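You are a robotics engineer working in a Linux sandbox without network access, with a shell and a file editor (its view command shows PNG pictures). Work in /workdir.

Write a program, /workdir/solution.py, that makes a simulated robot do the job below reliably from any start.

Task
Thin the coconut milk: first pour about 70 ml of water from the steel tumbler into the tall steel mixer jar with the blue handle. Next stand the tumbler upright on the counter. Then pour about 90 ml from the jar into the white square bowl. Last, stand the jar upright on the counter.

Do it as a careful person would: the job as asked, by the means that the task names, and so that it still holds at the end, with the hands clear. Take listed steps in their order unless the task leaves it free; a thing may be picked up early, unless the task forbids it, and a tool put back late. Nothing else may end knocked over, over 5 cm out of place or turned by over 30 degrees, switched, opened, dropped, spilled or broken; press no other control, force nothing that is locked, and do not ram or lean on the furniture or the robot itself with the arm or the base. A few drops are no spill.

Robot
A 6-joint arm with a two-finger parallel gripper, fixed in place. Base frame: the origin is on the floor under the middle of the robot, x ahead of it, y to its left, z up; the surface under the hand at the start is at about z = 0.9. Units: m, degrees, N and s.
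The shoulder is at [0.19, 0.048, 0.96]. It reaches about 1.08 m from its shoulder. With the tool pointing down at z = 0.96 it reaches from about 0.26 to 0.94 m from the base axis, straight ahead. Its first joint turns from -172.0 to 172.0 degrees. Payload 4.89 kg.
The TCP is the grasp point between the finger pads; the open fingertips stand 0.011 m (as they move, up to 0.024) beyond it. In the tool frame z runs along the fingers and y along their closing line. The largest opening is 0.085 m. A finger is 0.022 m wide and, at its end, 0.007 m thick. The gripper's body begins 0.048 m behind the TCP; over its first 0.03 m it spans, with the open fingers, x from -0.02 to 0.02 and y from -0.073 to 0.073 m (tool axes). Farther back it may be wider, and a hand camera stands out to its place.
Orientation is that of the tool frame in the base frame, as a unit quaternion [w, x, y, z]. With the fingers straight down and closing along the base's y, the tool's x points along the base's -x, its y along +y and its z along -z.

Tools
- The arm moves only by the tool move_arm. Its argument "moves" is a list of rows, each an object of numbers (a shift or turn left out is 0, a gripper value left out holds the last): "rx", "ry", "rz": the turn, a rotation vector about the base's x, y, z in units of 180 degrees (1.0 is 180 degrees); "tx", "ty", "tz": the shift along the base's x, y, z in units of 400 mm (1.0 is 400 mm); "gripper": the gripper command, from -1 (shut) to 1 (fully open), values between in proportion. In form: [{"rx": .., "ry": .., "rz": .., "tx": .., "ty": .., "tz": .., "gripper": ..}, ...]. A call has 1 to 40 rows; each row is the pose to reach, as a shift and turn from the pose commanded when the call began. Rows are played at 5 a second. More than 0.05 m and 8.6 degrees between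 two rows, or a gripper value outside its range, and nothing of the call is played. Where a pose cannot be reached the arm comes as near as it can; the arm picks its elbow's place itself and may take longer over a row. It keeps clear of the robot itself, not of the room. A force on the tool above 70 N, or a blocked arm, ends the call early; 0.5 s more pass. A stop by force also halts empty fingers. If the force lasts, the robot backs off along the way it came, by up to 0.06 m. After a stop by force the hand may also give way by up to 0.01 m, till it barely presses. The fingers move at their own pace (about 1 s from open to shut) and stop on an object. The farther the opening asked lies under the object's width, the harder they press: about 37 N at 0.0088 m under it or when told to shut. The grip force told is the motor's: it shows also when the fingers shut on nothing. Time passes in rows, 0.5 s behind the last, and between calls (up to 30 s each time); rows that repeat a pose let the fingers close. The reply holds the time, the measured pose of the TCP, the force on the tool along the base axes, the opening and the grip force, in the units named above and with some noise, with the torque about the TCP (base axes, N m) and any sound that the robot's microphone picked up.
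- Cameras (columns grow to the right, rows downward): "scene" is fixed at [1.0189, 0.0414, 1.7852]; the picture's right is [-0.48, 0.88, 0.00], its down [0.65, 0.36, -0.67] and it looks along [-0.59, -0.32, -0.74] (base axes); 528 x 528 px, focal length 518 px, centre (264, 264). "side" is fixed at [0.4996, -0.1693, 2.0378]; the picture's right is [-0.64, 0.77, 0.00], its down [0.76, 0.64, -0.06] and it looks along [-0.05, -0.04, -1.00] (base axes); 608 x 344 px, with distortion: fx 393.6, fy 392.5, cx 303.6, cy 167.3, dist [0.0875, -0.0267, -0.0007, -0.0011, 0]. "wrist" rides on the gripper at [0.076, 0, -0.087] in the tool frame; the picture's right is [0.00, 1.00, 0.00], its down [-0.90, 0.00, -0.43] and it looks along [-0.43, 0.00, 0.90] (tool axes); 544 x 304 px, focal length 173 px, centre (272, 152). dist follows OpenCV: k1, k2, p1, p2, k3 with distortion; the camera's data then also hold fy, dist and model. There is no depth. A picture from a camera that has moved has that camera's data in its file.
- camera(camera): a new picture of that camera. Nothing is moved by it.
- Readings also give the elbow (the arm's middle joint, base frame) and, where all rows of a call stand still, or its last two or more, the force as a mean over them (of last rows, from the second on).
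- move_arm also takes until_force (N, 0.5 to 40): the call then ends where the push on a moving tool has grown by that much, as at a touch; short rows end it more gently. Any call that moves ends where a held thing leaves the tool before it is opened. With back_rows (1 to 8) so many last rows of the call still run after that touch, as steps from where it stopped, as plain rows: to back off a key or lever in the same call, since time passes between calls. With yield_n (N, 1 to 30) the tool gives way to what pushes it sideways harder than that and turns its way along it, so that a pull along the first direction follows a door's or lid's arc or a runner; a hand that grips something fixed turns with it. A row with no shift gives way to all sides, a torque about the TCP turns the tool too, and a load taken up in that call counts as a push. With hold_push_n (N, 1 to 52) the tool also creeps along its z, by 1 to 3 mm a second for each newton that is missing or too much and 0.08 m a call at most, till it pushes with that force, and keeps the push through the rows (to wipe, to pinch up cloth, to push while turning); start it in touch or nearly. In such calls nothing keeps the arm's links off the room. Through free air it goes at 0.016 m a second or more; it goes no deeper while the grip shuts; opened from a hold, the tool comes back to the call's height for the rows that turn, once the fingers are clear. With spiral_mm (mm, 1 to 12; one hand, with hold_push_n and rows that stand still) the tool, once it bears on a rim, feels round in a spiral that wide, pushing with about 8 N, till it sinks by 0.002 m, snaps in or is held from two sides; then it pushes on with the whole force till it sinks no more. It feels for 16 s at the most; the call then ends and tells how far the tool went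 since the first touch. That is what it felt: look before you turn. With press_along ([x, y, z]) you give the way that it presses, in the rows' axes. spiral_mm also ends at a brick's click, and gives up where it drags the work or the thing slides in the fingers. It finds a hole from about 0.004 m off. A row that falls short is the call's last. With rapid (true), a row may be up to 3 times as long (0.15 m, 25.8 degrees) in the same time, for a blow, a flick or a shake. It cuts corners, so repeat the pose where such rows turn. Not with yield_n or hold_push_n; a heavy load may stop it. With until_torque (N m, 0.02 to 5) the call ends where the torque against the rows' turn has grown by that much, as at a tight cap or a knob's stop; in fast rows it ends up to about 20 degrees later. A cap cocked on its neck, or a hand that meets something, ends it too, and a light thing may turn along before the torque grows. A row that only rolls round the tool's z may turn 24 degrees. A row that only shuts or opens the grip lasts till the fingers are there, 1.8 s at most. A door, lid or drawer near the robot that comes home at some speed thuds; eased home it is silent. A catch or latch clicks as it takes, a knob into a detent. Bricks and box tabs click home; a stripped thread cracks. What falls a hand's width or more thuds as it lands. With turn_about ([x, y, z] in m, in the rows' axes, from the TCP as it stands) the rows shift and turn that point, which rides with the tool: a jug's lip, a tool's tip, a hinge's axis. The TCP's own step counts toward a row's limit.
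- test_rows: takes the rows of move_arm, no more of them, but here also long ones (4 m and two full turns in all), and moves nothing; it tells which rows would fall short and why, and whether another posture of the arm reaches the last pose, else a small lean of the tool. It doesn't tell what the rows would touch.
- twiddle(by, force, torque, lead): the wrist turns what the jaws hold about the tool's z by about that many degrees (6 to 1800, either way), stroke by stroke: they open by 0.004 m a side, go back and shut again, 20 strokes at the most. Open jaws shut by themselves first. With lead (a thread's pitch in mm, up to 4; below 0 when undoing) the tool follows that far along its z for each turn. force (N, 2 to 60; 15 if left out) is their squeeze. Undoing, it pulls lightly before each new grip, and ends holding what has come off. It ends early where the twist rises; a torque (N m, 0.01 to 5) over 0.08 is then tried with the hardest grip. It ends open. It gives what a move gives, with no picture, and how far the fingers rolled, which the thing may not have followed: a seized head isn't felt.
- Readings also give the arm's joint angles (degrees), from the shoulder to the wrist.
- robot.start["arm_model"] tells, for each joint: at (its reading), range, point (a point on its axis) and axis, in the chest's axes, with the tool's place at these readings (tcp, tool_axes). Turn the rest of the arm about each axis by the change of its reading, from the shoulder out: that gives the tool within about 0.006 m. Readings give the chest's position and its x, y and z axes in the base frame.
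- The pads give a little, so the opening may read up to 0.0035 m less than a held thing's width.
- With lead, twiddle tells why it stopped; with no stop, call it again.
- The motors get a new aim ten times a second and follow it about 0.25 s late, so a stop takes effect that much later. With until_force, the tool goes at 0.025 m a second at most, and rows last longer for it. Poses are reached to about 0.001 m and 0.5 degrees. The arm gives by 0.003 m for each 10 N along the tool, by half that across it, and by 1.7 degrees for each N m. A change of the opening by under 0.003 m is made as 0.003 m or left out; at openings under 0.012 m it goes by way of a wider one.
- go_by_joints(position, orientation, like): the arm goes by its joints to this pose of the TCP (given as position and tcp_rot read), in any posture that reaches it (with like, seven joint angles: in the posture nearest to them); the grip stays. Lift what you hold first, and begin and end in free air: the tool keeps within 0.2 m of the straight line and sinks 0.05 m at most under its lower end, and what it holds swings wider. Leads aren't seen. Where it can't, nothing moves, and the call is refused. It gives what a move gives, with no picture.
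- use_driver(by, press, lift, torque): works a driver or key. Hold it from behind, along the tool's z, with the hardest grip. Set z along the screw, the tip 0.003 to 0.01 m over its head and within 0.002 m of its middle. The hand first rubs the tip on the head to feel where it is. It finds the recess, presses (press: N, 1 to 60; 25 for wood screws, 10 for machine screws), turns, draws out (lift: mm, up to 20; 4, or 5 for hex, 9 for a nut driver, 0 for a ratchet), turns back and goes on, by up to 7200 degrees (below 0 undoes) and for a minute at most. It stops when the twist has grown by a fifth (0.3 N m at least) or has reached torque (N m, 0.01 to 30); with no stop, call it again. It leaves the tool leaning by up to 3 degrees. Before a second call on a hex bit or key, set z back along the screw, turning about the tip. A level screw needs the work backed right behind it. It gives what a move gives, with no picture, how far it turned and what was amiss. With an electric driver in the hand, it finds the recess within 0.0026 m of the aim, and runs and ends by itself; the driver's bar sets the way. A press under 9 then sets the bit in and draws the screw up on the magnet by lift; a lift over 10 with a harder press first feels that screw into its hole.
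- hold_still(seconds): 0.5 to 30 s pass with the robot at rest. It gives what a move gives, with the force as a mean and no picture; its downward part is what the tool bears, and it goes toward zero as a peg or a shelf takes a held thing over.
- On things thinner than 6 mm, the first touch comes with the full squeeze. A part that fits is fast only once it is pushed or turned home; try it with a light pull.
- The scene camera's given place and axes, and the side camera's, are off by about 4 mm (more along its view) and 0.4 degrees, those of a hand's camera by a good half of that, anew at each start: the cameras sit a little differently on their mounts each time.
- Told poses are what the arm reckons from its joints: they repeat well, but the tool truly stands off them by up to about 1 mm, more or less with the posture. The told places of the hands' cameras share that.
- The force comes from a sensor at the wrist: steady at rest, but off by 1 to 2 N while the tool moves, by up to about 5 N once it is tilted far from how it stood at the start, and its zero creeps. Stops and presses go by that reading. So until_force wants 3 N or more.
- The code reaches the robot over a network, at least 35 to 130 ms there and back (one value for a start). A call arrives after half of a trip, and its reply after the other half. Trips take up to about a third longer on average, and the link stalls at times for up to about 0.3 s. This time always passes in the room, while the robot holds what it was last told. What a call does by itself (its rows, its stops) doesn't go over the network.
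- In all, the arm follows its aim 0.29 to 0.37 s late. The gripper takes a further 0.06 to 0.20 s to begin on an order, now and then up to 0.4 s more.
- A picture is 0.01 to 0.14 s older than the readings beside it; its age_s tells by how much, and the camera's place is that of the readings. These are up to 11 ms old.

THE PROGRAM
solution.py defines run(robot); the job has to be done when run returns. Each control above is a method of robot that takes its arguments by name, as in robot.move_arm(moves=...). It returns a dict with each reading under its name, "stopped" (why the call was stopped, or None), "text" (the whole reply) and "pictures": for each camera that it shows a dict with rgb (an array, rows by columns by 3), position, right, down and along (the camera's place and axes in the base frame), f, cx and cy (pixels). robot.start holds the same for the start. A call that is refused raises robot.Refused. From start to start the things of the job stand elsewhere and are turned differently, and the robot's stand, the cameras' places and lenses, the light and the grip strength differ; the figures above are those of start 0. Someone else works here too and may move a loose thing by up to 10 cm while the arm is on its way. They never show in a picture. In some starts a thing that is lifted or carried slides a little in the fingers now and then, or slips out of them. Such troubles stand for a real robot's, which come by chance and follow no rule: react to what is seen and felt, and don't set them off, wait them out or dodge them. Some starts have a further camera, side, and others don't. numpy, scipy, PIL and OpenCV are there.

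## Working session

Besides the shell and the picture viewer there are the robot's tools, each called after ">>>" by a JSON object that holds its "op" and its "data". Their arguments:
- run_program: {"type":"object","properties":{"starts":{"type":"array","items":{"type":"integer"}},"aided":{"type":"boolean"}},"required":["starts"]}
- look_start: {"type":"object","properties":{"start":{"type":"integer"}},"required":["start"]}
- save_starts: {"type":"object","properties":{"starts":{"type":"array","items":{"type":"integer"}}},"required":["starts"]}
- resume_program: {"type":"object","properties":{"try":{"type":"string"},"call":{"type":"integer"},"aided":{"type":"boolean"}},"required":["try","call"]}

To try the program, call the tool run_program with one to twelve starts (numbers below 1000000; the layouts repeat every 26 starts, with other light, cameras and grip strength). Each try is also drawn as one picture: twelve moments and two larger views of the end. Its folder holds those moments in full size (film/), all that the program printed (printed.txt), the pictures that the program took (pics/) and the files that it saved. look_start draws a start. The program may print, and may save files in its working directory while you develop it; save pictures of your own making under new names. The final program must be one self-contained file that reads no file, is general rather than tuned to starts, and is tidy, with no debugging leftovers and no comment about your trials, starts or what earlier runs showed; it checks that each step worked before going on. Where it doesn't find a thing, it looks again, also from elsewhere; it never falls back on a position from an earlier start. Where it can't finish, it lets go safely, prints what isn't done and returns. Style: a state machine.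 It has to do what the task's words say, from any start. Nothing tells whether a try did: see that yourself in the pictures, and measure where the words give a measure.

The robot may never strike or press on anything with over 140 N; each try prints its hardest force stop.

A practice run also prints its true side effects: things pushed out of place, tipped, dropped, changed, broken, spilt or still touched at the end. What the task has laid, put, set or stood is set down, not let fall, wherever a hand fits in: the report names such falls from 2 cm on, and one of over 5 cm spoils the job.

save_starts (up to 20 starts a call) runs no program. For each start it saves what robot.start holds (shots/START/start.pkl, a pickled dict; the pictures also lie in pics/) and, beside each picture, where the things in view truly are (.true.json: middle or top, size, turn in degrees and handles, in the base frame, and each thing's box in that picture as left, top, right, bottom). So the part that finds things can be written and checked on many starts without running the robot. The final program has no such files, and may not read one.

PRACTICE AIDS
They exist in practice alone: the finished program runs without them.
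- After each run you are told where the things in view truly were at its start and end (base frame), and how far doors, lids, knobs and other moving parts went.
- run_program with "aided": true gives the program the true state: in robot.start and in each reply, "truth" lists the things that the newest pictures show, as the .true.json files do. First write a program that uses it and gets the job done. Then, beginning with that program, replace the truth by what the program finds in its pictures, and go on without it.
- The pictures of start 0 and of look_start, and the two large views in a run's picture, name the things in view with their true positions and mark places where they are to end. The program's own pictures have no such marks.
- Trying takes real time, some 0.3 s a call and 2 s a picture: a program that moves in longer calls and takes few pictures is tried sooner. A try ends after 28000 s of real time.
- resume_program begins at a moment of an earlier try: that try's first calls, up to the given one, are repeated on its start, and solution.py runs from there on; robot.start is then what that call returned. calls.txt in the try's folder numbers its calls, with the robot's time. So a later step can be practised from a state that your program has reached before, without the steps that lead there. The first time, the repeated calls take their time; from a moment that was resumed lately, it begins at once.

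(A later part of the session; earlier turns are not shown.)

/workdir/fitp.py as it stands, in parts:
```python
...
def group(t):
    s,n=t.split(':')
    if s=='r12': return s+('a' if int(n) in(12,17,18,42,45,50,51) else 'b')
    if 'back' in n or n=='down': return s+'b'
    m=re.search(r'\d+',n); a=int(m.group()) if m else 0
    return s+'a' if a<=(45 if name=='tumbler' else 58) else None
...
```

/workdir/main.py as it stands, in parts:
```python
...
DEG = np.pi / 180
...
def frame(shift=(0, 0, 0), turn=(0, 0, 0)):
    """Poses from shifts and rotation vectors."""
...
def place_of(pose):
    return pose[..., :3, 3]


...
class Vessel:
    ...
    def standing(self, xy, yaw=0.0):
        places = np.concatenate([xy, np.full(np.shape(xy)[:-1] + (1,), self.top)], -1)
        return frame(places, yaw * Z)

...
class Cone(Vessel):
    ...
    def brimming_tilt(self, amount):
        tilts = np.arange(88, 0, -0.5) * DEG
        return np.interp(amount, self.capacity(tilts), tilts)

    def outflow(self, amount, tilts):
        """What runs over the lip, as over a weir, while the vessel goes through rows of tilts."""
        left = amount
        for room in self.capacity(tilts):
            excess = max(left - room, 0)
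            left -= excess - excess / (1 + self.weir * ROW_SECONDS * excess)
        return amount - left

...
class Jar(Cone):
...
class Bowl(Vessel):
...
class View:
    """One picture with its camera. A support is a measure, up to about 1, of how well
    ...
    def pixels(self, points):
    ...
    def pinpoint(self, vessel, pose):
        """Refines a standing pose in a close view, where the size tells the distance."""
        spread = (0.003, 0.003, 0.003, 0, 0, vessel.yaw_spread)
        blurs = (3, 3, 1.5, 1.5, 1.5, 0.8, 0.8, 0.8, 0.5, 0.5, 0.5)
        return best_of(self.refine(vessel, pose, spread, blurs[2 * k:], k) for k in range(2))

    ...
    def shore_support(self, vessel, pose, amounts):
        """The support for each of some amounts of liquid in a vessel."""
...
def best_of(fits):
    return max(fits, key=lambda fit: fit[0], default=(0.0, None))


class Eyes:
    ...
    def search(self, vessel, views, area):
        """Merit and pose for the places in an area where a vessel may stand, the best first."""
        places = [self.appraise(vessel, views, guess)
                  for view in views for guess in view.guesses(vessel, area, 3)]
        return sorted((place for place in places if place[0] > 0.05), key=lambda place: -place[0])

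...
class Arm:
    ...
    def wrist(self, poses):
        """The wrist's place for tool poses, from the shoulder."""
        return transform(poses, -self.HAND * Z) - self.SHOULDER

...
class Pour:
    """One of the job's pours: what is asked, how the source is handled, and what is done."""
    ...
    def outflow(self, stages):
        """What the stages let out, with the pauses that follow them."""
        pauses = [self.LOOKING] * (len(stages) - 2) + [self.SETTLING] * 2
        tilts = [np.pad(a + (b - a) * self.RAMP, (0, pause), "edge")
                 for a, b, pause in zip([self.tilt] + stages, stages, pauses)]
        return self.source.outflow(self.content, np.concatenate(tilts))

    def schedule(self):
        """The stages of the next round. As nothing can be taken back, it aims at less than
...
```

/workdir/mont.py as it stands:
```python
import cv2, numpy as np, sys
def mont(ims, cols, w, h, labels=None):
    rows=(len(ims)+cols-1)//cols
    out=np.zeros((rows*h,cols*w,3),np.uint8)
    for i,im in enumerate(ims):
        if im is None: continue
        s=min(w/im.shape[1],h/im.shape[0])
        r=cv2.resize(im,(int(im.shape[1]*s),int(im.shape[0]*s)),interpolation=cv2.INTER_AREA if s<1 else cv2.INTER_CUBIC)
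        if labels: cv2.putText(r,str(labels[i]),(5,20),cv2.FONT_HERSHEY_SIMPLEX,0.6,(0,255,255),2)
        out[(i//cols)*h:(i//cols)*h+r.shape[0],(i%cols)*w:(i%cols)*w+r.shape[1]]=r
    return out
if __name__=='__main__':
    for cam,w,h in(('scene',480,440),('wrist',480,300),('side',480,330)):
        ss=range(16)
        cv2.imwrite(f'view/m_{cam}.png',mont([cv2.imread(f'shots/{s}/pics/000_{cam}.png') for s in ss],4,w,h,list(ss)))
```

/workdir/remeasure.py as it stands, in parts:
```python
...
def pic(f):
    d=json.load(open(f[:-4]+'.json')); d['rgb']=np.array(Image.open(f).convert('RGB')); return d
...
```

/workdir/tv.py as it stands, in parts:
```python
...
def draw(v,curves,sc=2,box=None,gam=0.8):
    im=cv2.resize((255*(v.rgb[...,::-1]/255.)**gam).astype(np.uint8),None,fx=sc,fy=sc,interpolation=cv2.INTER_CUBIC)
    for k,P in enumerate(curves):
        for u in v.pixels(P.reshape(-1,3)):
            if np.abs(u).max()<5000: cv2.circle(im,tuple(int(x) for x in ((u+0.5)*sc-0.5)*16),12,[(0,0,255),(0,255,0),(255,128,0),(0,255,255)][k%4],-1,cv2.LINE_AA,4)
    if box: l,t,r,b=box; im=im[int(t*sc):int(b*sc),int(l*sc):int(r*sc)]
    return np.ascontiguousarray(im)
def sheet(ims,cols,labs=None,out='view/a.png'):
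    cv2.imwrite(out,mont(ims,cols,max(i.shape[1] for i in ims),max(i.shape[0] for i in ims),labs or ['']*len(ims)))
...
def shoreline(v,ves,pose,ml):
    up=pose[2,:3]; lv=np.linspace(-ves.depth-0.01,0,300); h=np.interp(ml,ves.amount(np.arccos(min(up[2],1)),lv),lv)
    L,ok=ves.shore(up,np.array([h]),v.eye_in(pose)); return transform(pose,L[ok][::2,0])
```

View /workdir/view/a.png

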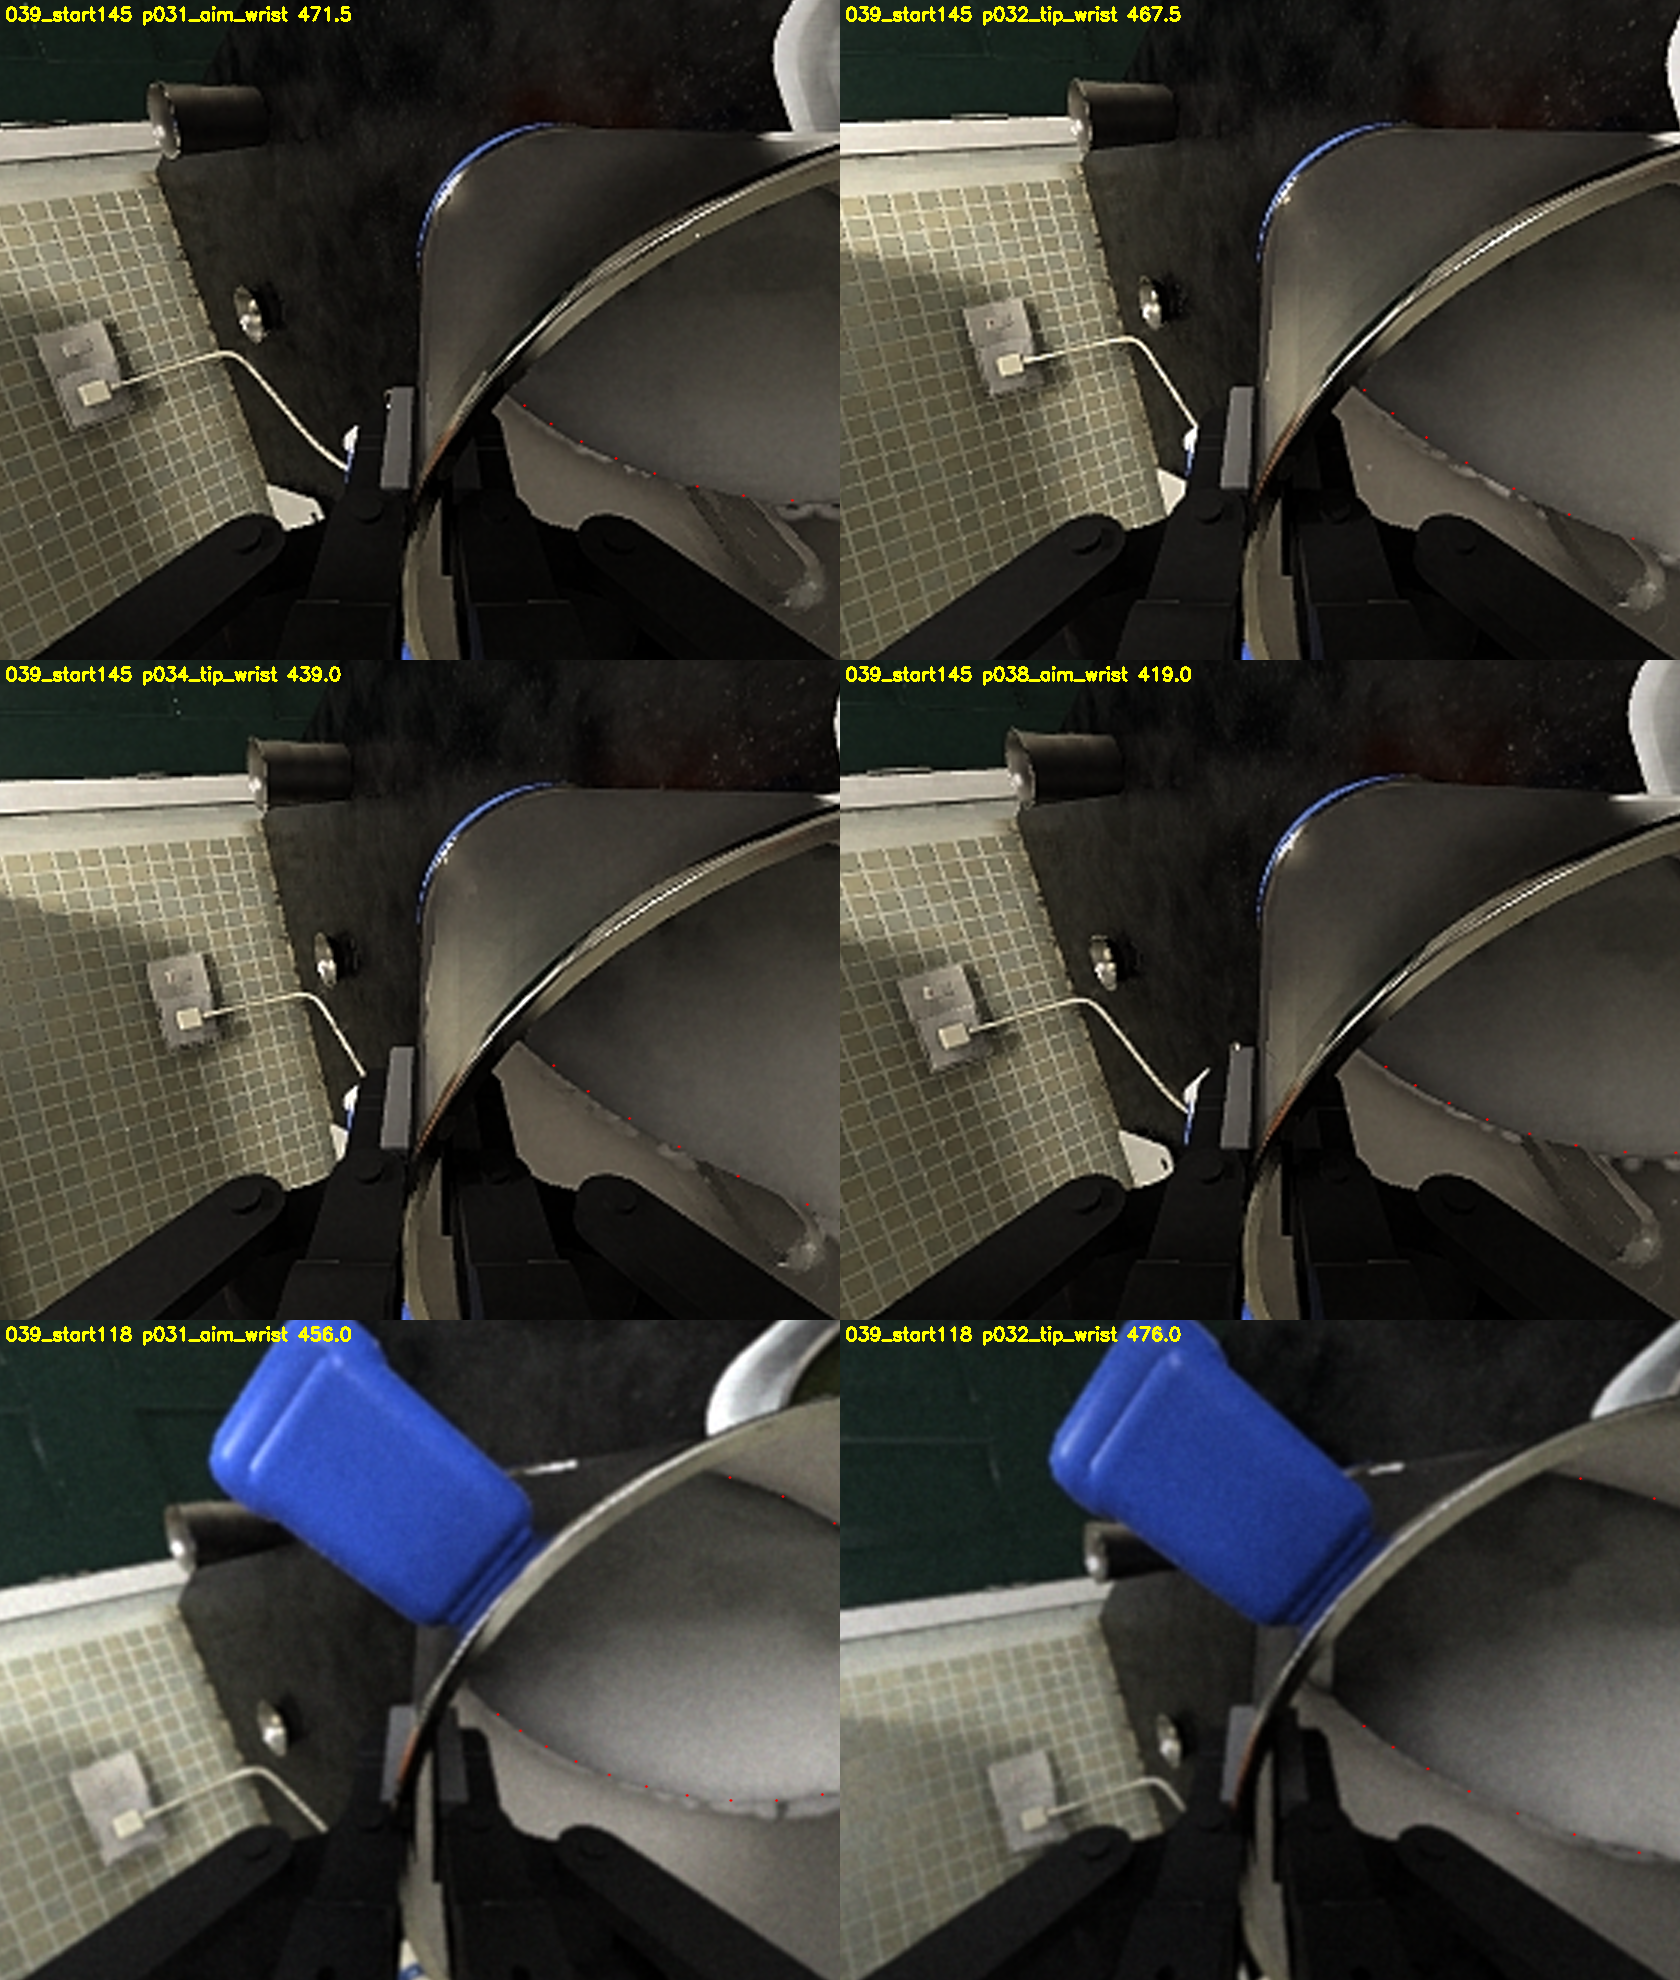

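```bash
cd /workdir && (python3 remeasure.py 040_start16 040_start20 040_start23 > _m3.txt & python3 remeasure.py 040_start21 040_start22 040_start25 > _m4.txt; wait); cat _m3.txt _m4.txt | cut -c5-72
```

```text
start16 091 fit 0.53 tilt 0.42 nominal 1.54 ml 508.5 sup 0.69 [ 0.04
start16 111 fit 0.53 tilt 0.36 nominal 0.31 ml 508.5 sup 0.53 [-2.15
start16 114 fit 0.50 tilt 1.62 nominal 0.78 ml 497.5 sup 0.66 [ 1.33
start16 117 fit 0.46 tilt 0.62 nominal 0.96 ml 508.5 sup 0.59 [ 0.47
start16 121 fit 0.46 tilt 0.42 nominal 0.95 ml 514.5 sup 0.62 [ 0.76
start16 122 fit 0.47 tilt 0.39 nominal 0.96 ml 513.5 sup 0.62 [ 0.77
start16 123 fit 0.47 tilt 0.42 nominal 0.95 ml 515.5 sup 0.61 [ 0.79
start16 127 fit 0.56 tilt 51.47 nominal 52.04 ml 445.0 sup 0.45 [ 0.
start16 130 fit 0.50 tilt 60.85 nominal 61.77 ml 478.5 sup 0.66 [ 2.
start16 133 fit 0.49 tilt 62.45 nominal 63.32 ml 468.5 sup 0.69 [ 2.
start16 135 fit 0.50 tilt 62.86 nominal 63.94 ml 466.0 sup 0.66 [ 1.
start16 142 fit 0.44 tilt 0.79 nominal 4.15 ml 450.0 sup 0.60 [ 0.78
start16 143 fit 0.46 tilt 0.73 nominal 4.15 ml 456.0 sup 0.60 [ 1.49
start16 144 fit 0.44 tilt 0.67 nominal 4.15 ml 449.0 sup 0.61 [ 0.83
start16 146 fit 0.46 tilt 0.72 nominal 4.15 ml 456.0 sup 0.62 [ 1.48
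start16 147 fit 0.47 tilt 0.72 nominal 4.15 ml 456.5 sup 0.62 [ 1.12
start16 149 fit 0.46 tilt 0.76 nominal 4.15 ml 456.0 sup 0.63 [ 1.11
start16 152 fit 0.59 tilt 54.16 nominal 54.94 ml 426.5 sup 0.68 [ 1.
start16 160 fit 0.44 tilt 1.01 nominal 4.52 ml 431.0 sup 0.59 [ 1.24
start16 161 fit 0.44 tilt 0.98 nominal 4.52 ml 430.5 sup 0.60 [ 1.25
start16 163 fit 0.44 tilt 1.00 nominal 4.52 ml 432.5 sup 0.60 [ 1.18
start16 166 fit 0.59 tilt 54.97 nominal 55.75 ml 376.5 sup 0.42 [ 1.
start16 174 fit 0.45 tilt 0.85 nominal 4.60 ml 423.5 sup 0.61 [ 1.37
start16 175 fit 0.44 tilt 0.82 nominal 4.60 ml 424.0 sup 0.60 [ 1.38
start16 176 fit 0.44 tilt 0.84 nominal 4.60 ml 424.0 sup 0.61 [ 1.38
start16 179 fit 0.51 tilt 0.76 nominal 4.12 ml 416.0 sup 0.69 [ 2.05
start16 BOWL 91.5 sup 0.66
start20 087 fit 0.35 tilt 0.84 nominal 1.16 ml 519.5 sup 0.68 [-4.9 
start20 088 fit 0.37 tilt 0.78 nominal 1.17 ml 521.0 sup 0.66 [-4.88
start20 089 fit 0.36 tilt 0.79 nominal 1.16 ml 523.5 sup 0.65 [-4.91
start20 094 fit 0.59 tilt 51.19 nominal 51.96 ml 426.5 sup 0.54 [-5.
start20 099 fit 0.49 tilt 1.70 nominal 2.64 ml 522.0 sup 0.74 [-5.38
start20 117 fit 0.48 tilt 0.11 nominal 0.43 ml 505.5 sup 0.66 [ -2.0
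start20 119 fit 0.44 tilt 0.20 nominal 0.41 ml 518.0 sup 0.32 [0.61 
start20 122 fit 0.43 tilt 1.81 nominal 0.64 ml 512.5 sup 0.67 [ 0.97
start20 126 fit 0.46 tilt 0.36 nominal 1.55 ml 519.5 sup 0.61 [ 1.04
start20 131 fit 0.57 tilt 51.02 nominal 51.59 ml 481.5 sup 0.66 [ 2.
start20 135 fit 0.51 tilt 60.50 nominal 61.65 ml 489.5 sup 0.68 [ 2.
start20 137 fit 0.50 tilt 62.14 nominal 63.22 ml 480.5 sup 0.55 [ 2.
start20 139 fit 0.51 tilt 63.08 nominal 64.00 ml 452.0 sup 0.70 [ 3.
start20 146 fit 0.46 tilt 0.66 nominal 4.28 ml 454.0 sup 0.68 [ 2.47
start20 147 fit 0.46 tilt 0.62 nominal 4.28 ml 446.0 sup 0.64 [ 3.35
start20 149 fit 0.46 tilt 0.72 nominal 4.28 ml 445.5 sup 0.68 [ 2.18
start20 151 fit 0.47 tilt 0.46 nominal 4.28 ml 444.5 sup 0.61 [ 3.65
start20 152 fit 0.47 tilt 0.82 nominal 4.28 ml 454.5 sup 0.69 [ 2.44
start20 153 fit 0.47 tilt 0.45 nominal 4.28 ml 446.0 sup 0.61 [ 3.04
start20 156 fit 0.47 tilt 0.76 nominal 4.28 ml 448.0 sup 0.67 [ 3.32
start20 157 fit 0.48 tilt 0.60 nominal 4.28 ml 447.5 sup 0.65 [ 3.61
start20 158 fit 0.47 tilt 0.59 nominal 4.28 ml 448.0 sup 0.63 [ 2.65
start20 161 fit 0.58 tilt 54.96 nominal 55.77 ml 421.5 sup 0.59 [ 2.
start20 169 fit 0.44 tilt 1.44 nominal 4.06 ml 432.0 sup 0.66 [ 2.31
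start20 170 fit 0.44 tilt 1.55 nominal 4.06 ml 437.5 sup 0.68 [ 1.96
start20 172 fit 0.43 tilt 1.49 nominal 4.06 ml 434.5 sup 0.65 [ 2.3 
start20 175 fit 0.48 tilt 0.41 nominal 4.83 ml 427.5 sup 0.72 [ 2.47
start20 BOWL 35.0 sup 0.45
start23 087 fit 0.41 tilt 0.51 nominal 1.58 ml 516.5 sup 0.44 [-0.9 
start23 088 fit 0.42 tilt 0.50 nominal 1.58 ml 512.5 sup 0.45 [-0.82
start23 089 fit 0.40 tilt 0.50 nominal 1.58 ml 513.0 sup 0.45 [-0.81
start23 094 fit 0.54 tilt 51.98 nominal 52.28 ml 482.0 sup 0.56 [-0.
start23 097 fit 0.49 tilt 60.61 nominal 61.11 ml 478.5 sup 0.67 [-0.
start23 100 fit 0.47 tilt 62.83 nominal 63.22 ml 467.5 sup 0.68 [-1.
start23 102 fit 0.46 tilt 62.95 nominal 63.49 ml 488.5 sup 0.31 [-1.
start23 110 fit 0.39 tilt 1.82 nominal 0.65 ml 442.0 sup 0.51 [-0.54
start23 111 fit 0.39 tilt 1.84 nominal 0.65 ml 442.0 sup 0.50 [-0.53
start23 112 fit 0.38 tilt 1.83 nominal 0.65 ml 445.0 sup 0.50 [-0.97
start23 116 fit 0.52 tilt 53.81 nominal 54.20 ml 407.0 sup 0.57 [-0.
start23 124 fit 0.35 tilt 1.50 nominal 1.74 ml 419.0 sup 0.57 [-0.72
start23 125 fit 0.37 tilt 1.54 nominal 1.75 ml 428.5 sup 0.57 [-0.92
start23 127 fit 0.37 tilt 1.48 nominal 1.74 ml 425.0 sup 0.56 [-0.83
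start23 129 fit 0.39 tilt 1.57 nominal 1.74 ml 419.5 sup 0.57 [-0.36
start23 130 fit 0.37 tilt 1.66 nominal 1.74 ml 428.5 sup 0.57 [-0.39
start23 131 fit 0.36 tilt 1.57 nominal 1.74 ml 422.0 sup 0.57 [-0.75
start23 134 fit 0.39 tilt 1.48 nominal 1.75 ml 422.0 sup 0.58 [-0.34
start23 135 fit 0.37 tilt 1.63 nominal 1.74 ml 429.0 sup 0.57 [-0.01
start23 136 fit 0.38 tilt 1.66 nominal 1.74 ml 430.5 sup 0.56 [-0.4 
start23 139 fit 0.39 tilt 0.60 nominal 1.68 ml 426.5 sup 0.51 [ 0.03
start23 BOWL 92.0 sup 0.64
start21 117 fit 0.46 tilt 0.33 nominal 1.30 ml 508.0 sup 0.55 [ 3.1 
start21 118 fit 0.45 tilt 0.37 nominal 1.30 ml 508.0 sup 0.54 [ 3.09
start21 119 fit 0.45 tilt 0.35 nominal 1.30 ml 507.5 sup 0.54 [ 3.1 
start21 123 fit 0.59 tilt 51.46 nominal 51.77 ml 481.5 sup 0.67 [ 2.
start21 126 fit 0.52 tilt 61.82 nominal 62.08 ml 469.5 sup 0.67 [ 3.
start21 129 fit 0.51 tilt 62.50 nominal 62.91 ml 462.5 sup 0.68 [ 3.
start21 131 fit 0.52 tilt 63.55 nominal 63.76 ml 439.0 sup 0.75 [ 3.
start21 138 fit 0.42 tilt 1.81 nominal 1.03 ml 440.5 sup 0.61 [ 3.28
start21 139 fit 0.42 tilt 1.79 nominal 1.03 ml 440.5 sup 0.62 [ 3.31
start21 140 fit 0.42 tilt 1.80 nominal 1.03 ml 440.5 sup 0.62 [ 3.31
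start21 144 fit 0.58 tilt 54.21 nominal 54.48 ml 413.5 sup 0.68 [ 4.
start21 152 fit 0.47 tilt 1.67 nominal 2.03 ml 429.5 sup 0.63 [ 3.48
start21 153 fit 0.46 tilt 1.68 nominal 2.03 ml 430.0 sup 0.63 [ 3.89
start21 154 fit 0.45 tilt 1.65 nominal 2.03 ml 428.5 sup 0.63 [ 3.93
start21 158 fit 0.54 tilt 54.68 nominal 55.15 ml 405.5 sup 0.46 [ 5.
start21 166 fit 0.39 tilt 0.74 nominal 4.68 ml 402.0 sup 0.63 [ 5.88
start21 167 fit 0.39 tilt 0.85 nominal 4.69 ml 403.0 sup 0.60 [ 6.19
start21 168 fit 0.41 tilt 0.24 nominal 4.69 ml 412.0 sup 0.66 [ 6.34
start21 170 fit 0.40 tilt 0.83 nominal 4.69 ml 402.0 sup 0.60 [ 5.89
start21 171 fit 0.41 tilt 0.81 nominal 4.69 ml 404.5 sup 0.57 [ 5.9 
start21 172 fit 0.40 tilt 0.82 nominal 4.69 ml 405.0 sup 0.58 [ 5.83
start21 175 fit 0.42 tilt 0.16 nominal 4.76 ml 422.0 sup 0.69 [ 6.04
start21 BOWL 90.5 sup 0.73
start22 135 fit 0.42 tilt 1.45 nominal 1.59 ml 507.5 sup 0.53 [ 3.08
start22 136 fit 0.43 tilt 1.40 nominal 1.59 ml 506.5 sup 0.53 [ 2.7 
start22 137 fit 0.44 tilt 1.41 nominal 1.59 ml 507.0 sup 0.53 [ 2.71
start22 141 fit 0.56 tilt 52.31 nominal 52.79 ml 449.0 sup 0.65 [  2
start22 146 fit 0.46 tilt 1.51 nominal 2.57 ml 504.0 sup 0.65 [  2.9
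start22 164 fit 0.54 tilt 0.17 nominal 0.01 ml 513.0 sup 0.38 [ 0.2 
start22 167 fit 0.51 tilt 1.26 nominal 0.08 ml 509.5 sup 0.44 [ 0.74
start22 170 fit 0.43 tilt 1.51 nominal 0.97 ml 501.5 sup 0.49 [ 2.07
start22 175 fit 0.53 tilt 51.61 nominal 51.95 ml 467.5 sup 0.57 [ 2.
start22 178 fit 0.49 tilt 61.47 nominal 61.88 ml 484.5 sup 0.48 [ 3.
start22 181 fit 0.48 tilt 63.02 nominal 63.52 ml 453.0 sup 0.68 [ 3.
start22 183 fit 0.44 tilt 63.35 nominal 64.14 ml 432.5 sup 0.65 [ 3.
start22 190 fit 0.43 tilt 1.03 nominal 3.81 ml 436.0 sup 0.56 [ 2.25
start22 191 fit 0.43 tilt 0.99 nominal 3.81 ml 436.5 sup 0.55 [ 2.65
start22 192 fit 0.41 tilt 0.97 nominal 3.81 ml 437.0 sup 0.56 [ 2.25
start22 195 fit 0.53 tilt 54.65 nominal 55.40 ml 416.0 sup 0.61 [ 4.
start22 203 fit 0.39 tilt 0.73 nominal 4.89 ml 419.0 sup 0.55 [ 3.94
start22 204 fit 0.39 tilt 0.78 nominal 4.89 ml 421.5 sup 0.56 [ 3.89
start22 205 fit 0.40 tilt 0.76 nominal 4.89 ml 423.0 sup 0.55 [ 3.94
start22 208 fit 0.44 tilt 0.91 nominal 5.38 ml 425.5 sup 0.64 [  3.5
start22 BOWL 93.5 sup 0.69
start25 088 fit 0.50 tilt 0.35 nominal 0.60 ml 515.5 sup 0.66 [-0.85
start25 089 fit 0.51 tilt 0.38 nominal 0.60 ml 514.5 sup 0.66 [-0.88
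start25 090 fit 0.50 tilt 0.44 nominal 0.60 ml 516.5 sup 0.66 [-0.82
start25 095 fit 0.56 tilt 51.68 nominal 52.19 ml 487.0 sup 0.76 [-1.
start25 098 fit 0.55 tilt 60.97 nominal 61.57 ml 473.5 sup 0.74 [ 0.
start25 101 fit 0.52 tilt 62.71 nominal 63.40 ml 475.0 sup 0.73 [ 0.
start25 103 fit 0.55 tilt 62.78 nominal 63.40 ml 439.0 sup 0.67 [ 0.
start25 110 fit 0.47 tilt 3.33 nominal 0.78 ml 444.0 sup 0.69 [ 2.12
start25 111 fit 0.47 tilt 3.26 nominal 0.78 ml 443.0 sup 0.68 [ 2.14
start25 113 fit 0.48 tilt 3.26 nominal 0.78 ml 443.0 sup 0.68 [ 2.12
start25 117 fit 0.60 tilt 55.31 nominal 55.94 ml 428.0 sup 0.70 [ 1.
start25 125 fit 0.46 tilt 0.67 nominal 3.43 ml 413.0 sup 0.57 [  1.5
start25 126 fit 0.45 tilt 0.86 nominal 3.43 ml 432.5 sup 0.68 [ 1.39
start25 127 fit 0.45 tilt 0.86 nominal 3.43 ml 412.5 sup 0.56 [  1.2
start25 130 fit 0.49 tilt 1.06 nominal 4.34 ml 432.0 sup 0.69 [  0.4
start25 BOWL 87.5 sup 0.72
```

```bash
cd /workdir && cat runs/037_start80/printed.txt; sed -n '/DEV HOOKS/,$p' runs/037_start80/solution.py | tail -60; ls runs/037_start80 | tr '\n' ' '
```

```text
measure tumbler full 167.0 model 167.0 poured 0.0
measure tumbler full 167.0 model 92.5 poured 72.5
Poured about 72 ml from the tumbler into the jar; the tumbler stands upright.
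DIP dwell 3 excess 75 content 509.8 from 53.43 peak 62.86 got 20.2
DIP dwell 0 excess 45 content 489.5 from 54.08 peak 62.54 got 3.8
DIP dwell 3 excess 35 content 485.8 from 54.20 peak 62.33 got 12.5
DIP dwell 0 excess 70 content 473.2 from 54.60 peak 63.92 got 16.2
DIP dwell 3 excess 55 content 457.0 from 55.13 peak 63.97 got 17.5
Setback in 'aim': the jar has slid in the fingers.
check_bowl jar full 501.2 model 439.5 poured 61.7
Setback in 'aim': the jar has slid in the fingers.
check_bowl jar full 499.7 model 439.5 poured 60.2
DIP dwell 3 excess 75 content 439.5 from 55.70 peak 65.28 got 23.2
check_bowl jar full 509.9 model 416.2 poured 93.6
                raise
            p = s.pours[0] if s.pours else None
            extra = ""
            if _name == "plan":
                extra = "az %.0f yaw %.0f" % (p.azimuth / DEG, p.yaw / DEG)
            if _name in ("sound", "measure", "tip", "check_bowl"):
                extra = "full %.1f model %.1f poured %.1f" % (p.full or 0, p.content or p.expected or 0, p.poured)
                if _name != "tip":
                    print(_name, p.source.name, extra)
            if _name == "set_down":
                extra = "landed dz %.1f F %s" % (1e3 * ((s.arm.pose @ np.linalg.inv(p.grip))[2, 3] - p.source.top), s.arm.reading["contact_force"])
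            log("done cpu %.1f" % (time.process_time() - t0), extra)
            if CAL and (_name == "grasp" and p.source.name not in G or _name == "set_down" and p.rounds):
                G[p.source.name] = 1
                weigh(s, _name, CAL)
            return r
        wrap(Job, _name)(_state)


class DipJob(Job):
    def measure(self):
        pour = self.pour
        if pour.source is not self.jar:
            return super().measure()
        G["state"] = "measure"
        self.tilt_to(0.0)
        span = (pour.last - 70, pour.last + 20) if pour.full else pour.source.fills
        left = np.mean([self.gauge(*span) for _ in range(2)])
        if pour.full:
            print("DIP", pour.dip, "got %.1f" % (pour.last - left))
            log("DIP", pour.dip, "got %.1f" % (pour.last - left))
        pour.full = pour.full or left
        pour.content = pour.last = left
        pour.poured = pour.full - left
        return self.bring_back if pour.rounds >= 6 else self.aim

    def tip(self):
        pour = self.pour
        if pour.source is not self.jar:
            return super().tip()
        G["state"] = "tip"
        k = (pour.rounds + int(pour.full * 4)) % 6
        dwell, excess = [(0, 45), (3, 35), (0, 70), (3, 55), (0, 95), (3, 75)][k]
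        peak = pour.source.brimming_tilt(pour.content - excess)
        rest = pour.tilt
        pour.dip = "dwell %d excess %d content %.1f from %.2f peak %.2f" % (dwell, excess, pour.content, pour.tilt / DEG, peak / DEG)
        pour.content, pour.rounds = None, pour.rounds + 1
        tilts = np.concatenate([rest + (peak - rest) * pour.RAMP, [peak] * dwell, peak + (rest - peak) * pour.RAMP])
        self.arm.play(pour.tilted(tilts))
        self.sag()
        return self.measure

    def review(self):
        if self.pour.source is self.jar:
            return None if self.pour.rounds >= 6 else self.inspect
        return super().review()


def run(robot):
    DipJob(robot).run()
calls.txt film film.png log.txt p001_inspect_wrist.pkl p002_inspect_wrist.pkl p003_reach_wrist.pkl p004_reach_wrist.pkl p005_reach_wrist.pkl p006_lift_wrist.pkl p007_carry_wrist.pkl p008_carry_scene.pkl p009_carry_side.pkl p010_measure_wrist.pkl p011_measure_wrist.pkl p012_measure_wrist.pkl p013_aim_wrist.pkl p014_tip_wrist.pkl p015_tip_wrist.pkl p016_measure_wrist.pkl p017_measure_wrist.pkl p018_measure_wrist.pkl p019_set_down_wrist.pkl p020_check_standing_wrist.pkl p021_inspect_wrist.pkl p022_reach_wrist.pkl p023_reach_wrist.pkl p024_lift_wrist.pkl p025_carry_wrist.pkl p026_carry_scene.pkl p027_carry_side.pkl p028_measure_wrist.pkl p029_measure_wrist.pkl p030_measure_wrist.pkl p031_measure_wrist.pkl p032_measure_wrist.pkl p033_measure_wrist.pkl p034_aim_wrist.pkl p035_tip_wrist.pkl p036_measure_wrist.pkl p037_measure_wrist.pkl p038_measure_wrist.pkl p039_measure_wrist.pkl p040_measure_wrist.pkl p041_measure_wrist.pkl p042_aim_wrist.pkl p043_tip_wrist.pkl p044_measure_wrist.pkl p045_measure_wrist.pkl p046_measure_wrist.pkl p047_measure_wrist.pkl p048_measure_wrist.pkl p049_measure_wrist.pkl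 p050_measure_wrist.pkl p051_measure_wrist.pkl p052_measure_wrist.pkl p053_measure_wrist.pkl p054_measure_wrist.pkl p055_measure_wrist.pkl p056_measure_wrist.pkl p057_measure_wrist.pkl p058_measure_wrist.pkl p059_measure_wrist.pkl p060_measure_wrist.pkl p061_measure_wrist.pkl p062_aim_wrist.pkl p063_tip_wrist.pkl p064_measure_wrist.pkl p065_measure_wrist.pkl p066_measure_wrist.pkl p067_measure_wrist.pkl p068_measure_wrist.pkl p069_measure_wrist.pkl p070_measure_wrist.pkl p071_measure_wrist.pkl p072_measure_wrist.pkl p073_aim_wrist.pkl p074_tip_wrist.pkl p075_measure_wrist.pkl p076_measure_wrist.pkl p077_measure_wrist.pkl p078_measure_wrist.pkl p079_measure_wrist.pkl p080_measure_wrist.pkl p081_measure_wrist.pkl p082_measure_wrist.pkl p083_measure_wrist.pkl p084_aim_wrist.pkl p085_tip_wrist.pkl p086_measure_wrist.pkl p087_measure_wrist.pkl p088_measure_wrist.pkl p089_measure_wrist.pkl p090_measure_wrist.pkl p091_measure_wrist.pkl p092_aim_wrist.pkl p093_set_down_wrist.pkl p094_check_standing_wrist.pkl p095_check_bowl_wrist.pkl p096_inspect_wrist.pkl p097_reach_wrist.pkl p098_reach_wrist.pkl p099_lift_wrist.pkl p100_carry_wrist.pkl p101_carry_scene.pkl p102_carry_side.pkl p103_aim_wrist.pkl p104_set_down_wrist.pkl p105_check_standing_wrist.pkl p106_check_bowl_wrist.pkl p107_inspect_wrist.pkl p108_reach_wrist.pkl p109_reach_wrist.pkl p110_lift_wrist.pkl p111_carry_wrist.pkl p112_carry_scene.pkl p113_carry_side.pkl p114_aim_wrist.pkl p115_tip_wrist.pkl p116_measure_wrist.pkl p117_measure_wrist.pkl p118_measure_wrist.pkl p119_measure_wrist.pkl p120_measure_wrist.pkl p121_measure_wrist.pkl p122_set_down_wrist.pkl p123_check_standing_wrist.pkl p124_check_bowl_wrist.pkl pics printed.txt solution.py 
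```

```bash
cd /workdir && cat > f_rounds.py <<'EOF'
import glob,re,numpy as np
from main import *
from scipy.optimize import brentq
# rounds: run, content, missing, boldness, dash, got
R={}
for f in sorted(glob.glob('runs/03[89]*/log.txt')):
    run=f.split('/')[1]; cur=None
    for l in open(f):
        m=re.search(r'schedule content (\S+) missing (\S+)',l)
        if m: cur=[float(m.group(1)),float(m.group(2)),.83,35]
        m=re.search(r'measure +done.*model (\S+)',l)
        if m and cur:
            if cur[0]>280: R.setdefault(run,[]).append(cur+[cur[0]-float(m.group(1))])
            cur=None
for s,cs in {16:(514.5,456,431,424),18:(508,424,406.5),19:(519,445.5,420),20:(519.5,448,434.5),21:(508,440.5,429.5,414),22:(507,436.5,421.5),23:(513,442,425),24:(510,438.5,410),25:(515.5,443,430)}.items():
    R['040_%d'%s]=[[a,90-(cs[0]-a),.72,40,a-b] for a,b in zip(cs,cs[1:])]
def model(r):
    j=Jar(); j.weir,j.meniscus=0.0058,-0.0015; j.boldness,j.dash=r[2:4]
    p=Pour(j,Bowl(),90); p.poured=90-r[1]; p.content=r[0]; p.rounds=1; p.tilt=j.brimming_tilt(r[0])-7*DEG
    st=p.schedule()
    def f(s): p.content=r[0]+s; return float(p.outflow(st))
    return f
if __name__=='__main__':
    P=[]
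    for run,rs in R.items():
        fs=[model(r) for r in rs]; ss=[brentq(lambda s:f(s)-r[4],-80,80) for f,r in zip(fs,rs)]
        print(run,[(round(f(0),1),round(r[4],1),round(s)) for f,r,s in zip(fs,rs,ss)])
        for k in range(1,len(rs)): P.append((fs[k],rs[k][4],ss[k],np.mean(ss[:k]),sum(r[4]-f(0) for f,r in zip(fs[:k],rs[:k]))))
    s2,s1,e1=np.array([p[2:] for p in P]).T
    print('s2',s2.mean(),s2.std(),np.polyfit(s1,s2,1),np.corrcoef(s1,s2)[0,1],np.polyfit(e1,s2,1),np.corrcoef(e1,s2)[0,1])
    for a,b in ((0,0),(8,0),(6,.5),(6,.8),(6,1),(10,.8)):
        e=np.array([p[1]-p[0](a+b*p[4]) for p in P]); print(a,b,'mean %.1f sd %.1f max %.1f'%(e.mean(),e.std(),e.max()))
EOF
python3 f_rounds.py
cat > _a.py <<'EOF'
from tv import *
from remeasure import pic
ims=[];labs=[]
for s in range(16,26):
    fs=sorted(glob.glob(f'runs/040_start{s}/pics/*wrist.png'))
    v=View(pic(fs[-1])); b=Bowl(); b.content=90; c=place_of(v.pose)[:2]
    sup,pose=best_of(v.pinpoint(b,frame((0,0,dz))@b.standing(c,-79*DEG)) for dz in (-0.006,0,0.006))
    am=np.arange(0,250,.5); sp=v.shore_support(b,pose,am); ml=am[sp.argmax()]
    c=v.pixels(place_of(pose)); box=(c[0]-62,c[1]-62,c[0]+62,c[1]+62)
    ims.append(draw(v,[shoreline(v,b,pose,ml)[::3]],sc=3,box=box,gam=1.5)); labs.append(f'{s}: {ml}'); print(s,ml,round(sp.max(),2),round(sup,2))
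sheet(ims,5,labs)
EOF
python3 _a.py
```

```text
038_start130 [(74.7, 84.7, 10)]
038_start131 [(74.7, 69.5, -5), (17.0, 16.0, -2)]
038_start132 [(74.7, 75.5, 1), (12.0, 17.0, 11)]
038_start134 [(74.7, 87.5, 13)]
038_start135 [(74.7, 78.5, 4), (9.5, 13.5, 9)]
038_start136 [(74.7, 61.0, -14), (24.1, 18.5, -10), (8.7, 19.0, 23)]
038_start137 [(74.7, 89.0, 15)]
038_start139 [(74.7, 70.0, -5), (16.6, 16.5, 0)]
038_start141 [(74.7, 76.0, 1), (11.6, 16.0, 10)]
038_start142 [(74.7, 79.5, 5), (8.7, 3.5, -16)]
038_start143 [(74.7, 64.0, -11), (25.9, 27.3, 2)]
038_start144 [(74.7, 75.5, 1), (10.4, 14.0, 8)]
039_start116 [(74.7, 61.0, -14), (24.1, 16.7, -14), (14.3, 9.9, -10), (6.2, 5.0, -4)]
039_start118 [(74.7, 60.5, -15), (24.5, 27.5, 5)]
039_start133 [(74.7, 72.0, -3), (14.9, 16.0, 2)]
039_start138 [(74.7, 84.0, 9)]
039_start140 [(74.7, 106.5, 32)]
039_start144 [(74.7, 74.8, 0), (16.0, 18.8, 6)]
039_start145 [(74.7, 69.0, -6), (17.4, 31.5, 25)]
039_start156 [(74.7, 85.0, 10)]
039_start157 [(74.7, 69.0, -6), (17.4, 17.5, 0)]
039_start162 [(74.7, 82.0, 7), (6.6, 8.5, 5)]
039_start169 [(74.7, 80.0, 5), (8.3, 13.0, 11)]
039_start170 [(74.7, 87.0, 12)]
040_16 [(64.8, 58.5, -6), (22.7, 25, 4), (4.6, 7, 7)]
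040_18 [(64.8, 84, 20), (4.3, 17.5, 33)]
040_19 [(64.8, 73.5, 9), (11.8, 25.5, 26)]
040_20 [(64.8, 71.5, 7), (13.3, 13.5, 0)]
040_21 [(64.8, 67.5, 3), (16.2, 11.0, -11), (8.2, 15.5, 17)]
040_22 [(64.8, 70.5, 6), (14.0, 15.0, 2)]
040_23 [(64.8, 71, 6), (13.7, 17, 7)]
040_24 [(64.8, 71.5, 7), (13.3, 28.5, 28)]
040_25 [(64.8, 72.5, 8), (12.6, 13, 1)]
s2 5.667168536701665 12.017252151489025 [0.60214304 6.42667556] 0.42082301144117196 [0.47570519 6.69633809] 0.3886148922923691
0 0 mean 2.8 sd 5.7 max 15.2
8 0 mean -1.0 sd 6.0 max 11.4
6 0.5 mean 0.5 sd 5.4 max 12.5
6 0.8 mean 0.8 sd 5.4 max 13.6
6 1 mean 0.9 sd 5.6 max 14.7
10 0.8 mean -1.2 sd 5.5 max 12.3
16 91.5 0.66 0.53
17 86.0 1.01 0.77
18 108.0 0.65 0.44
19 95.0 0.86 0.59
20 85.5 0.8 0.53
21 90.5 0.73 0.57
22 93.0 0.69 0.5
23 91.5 0.64 0.48
24 99.5 0.68 0.53
25 88.0 0.72 0.56
```

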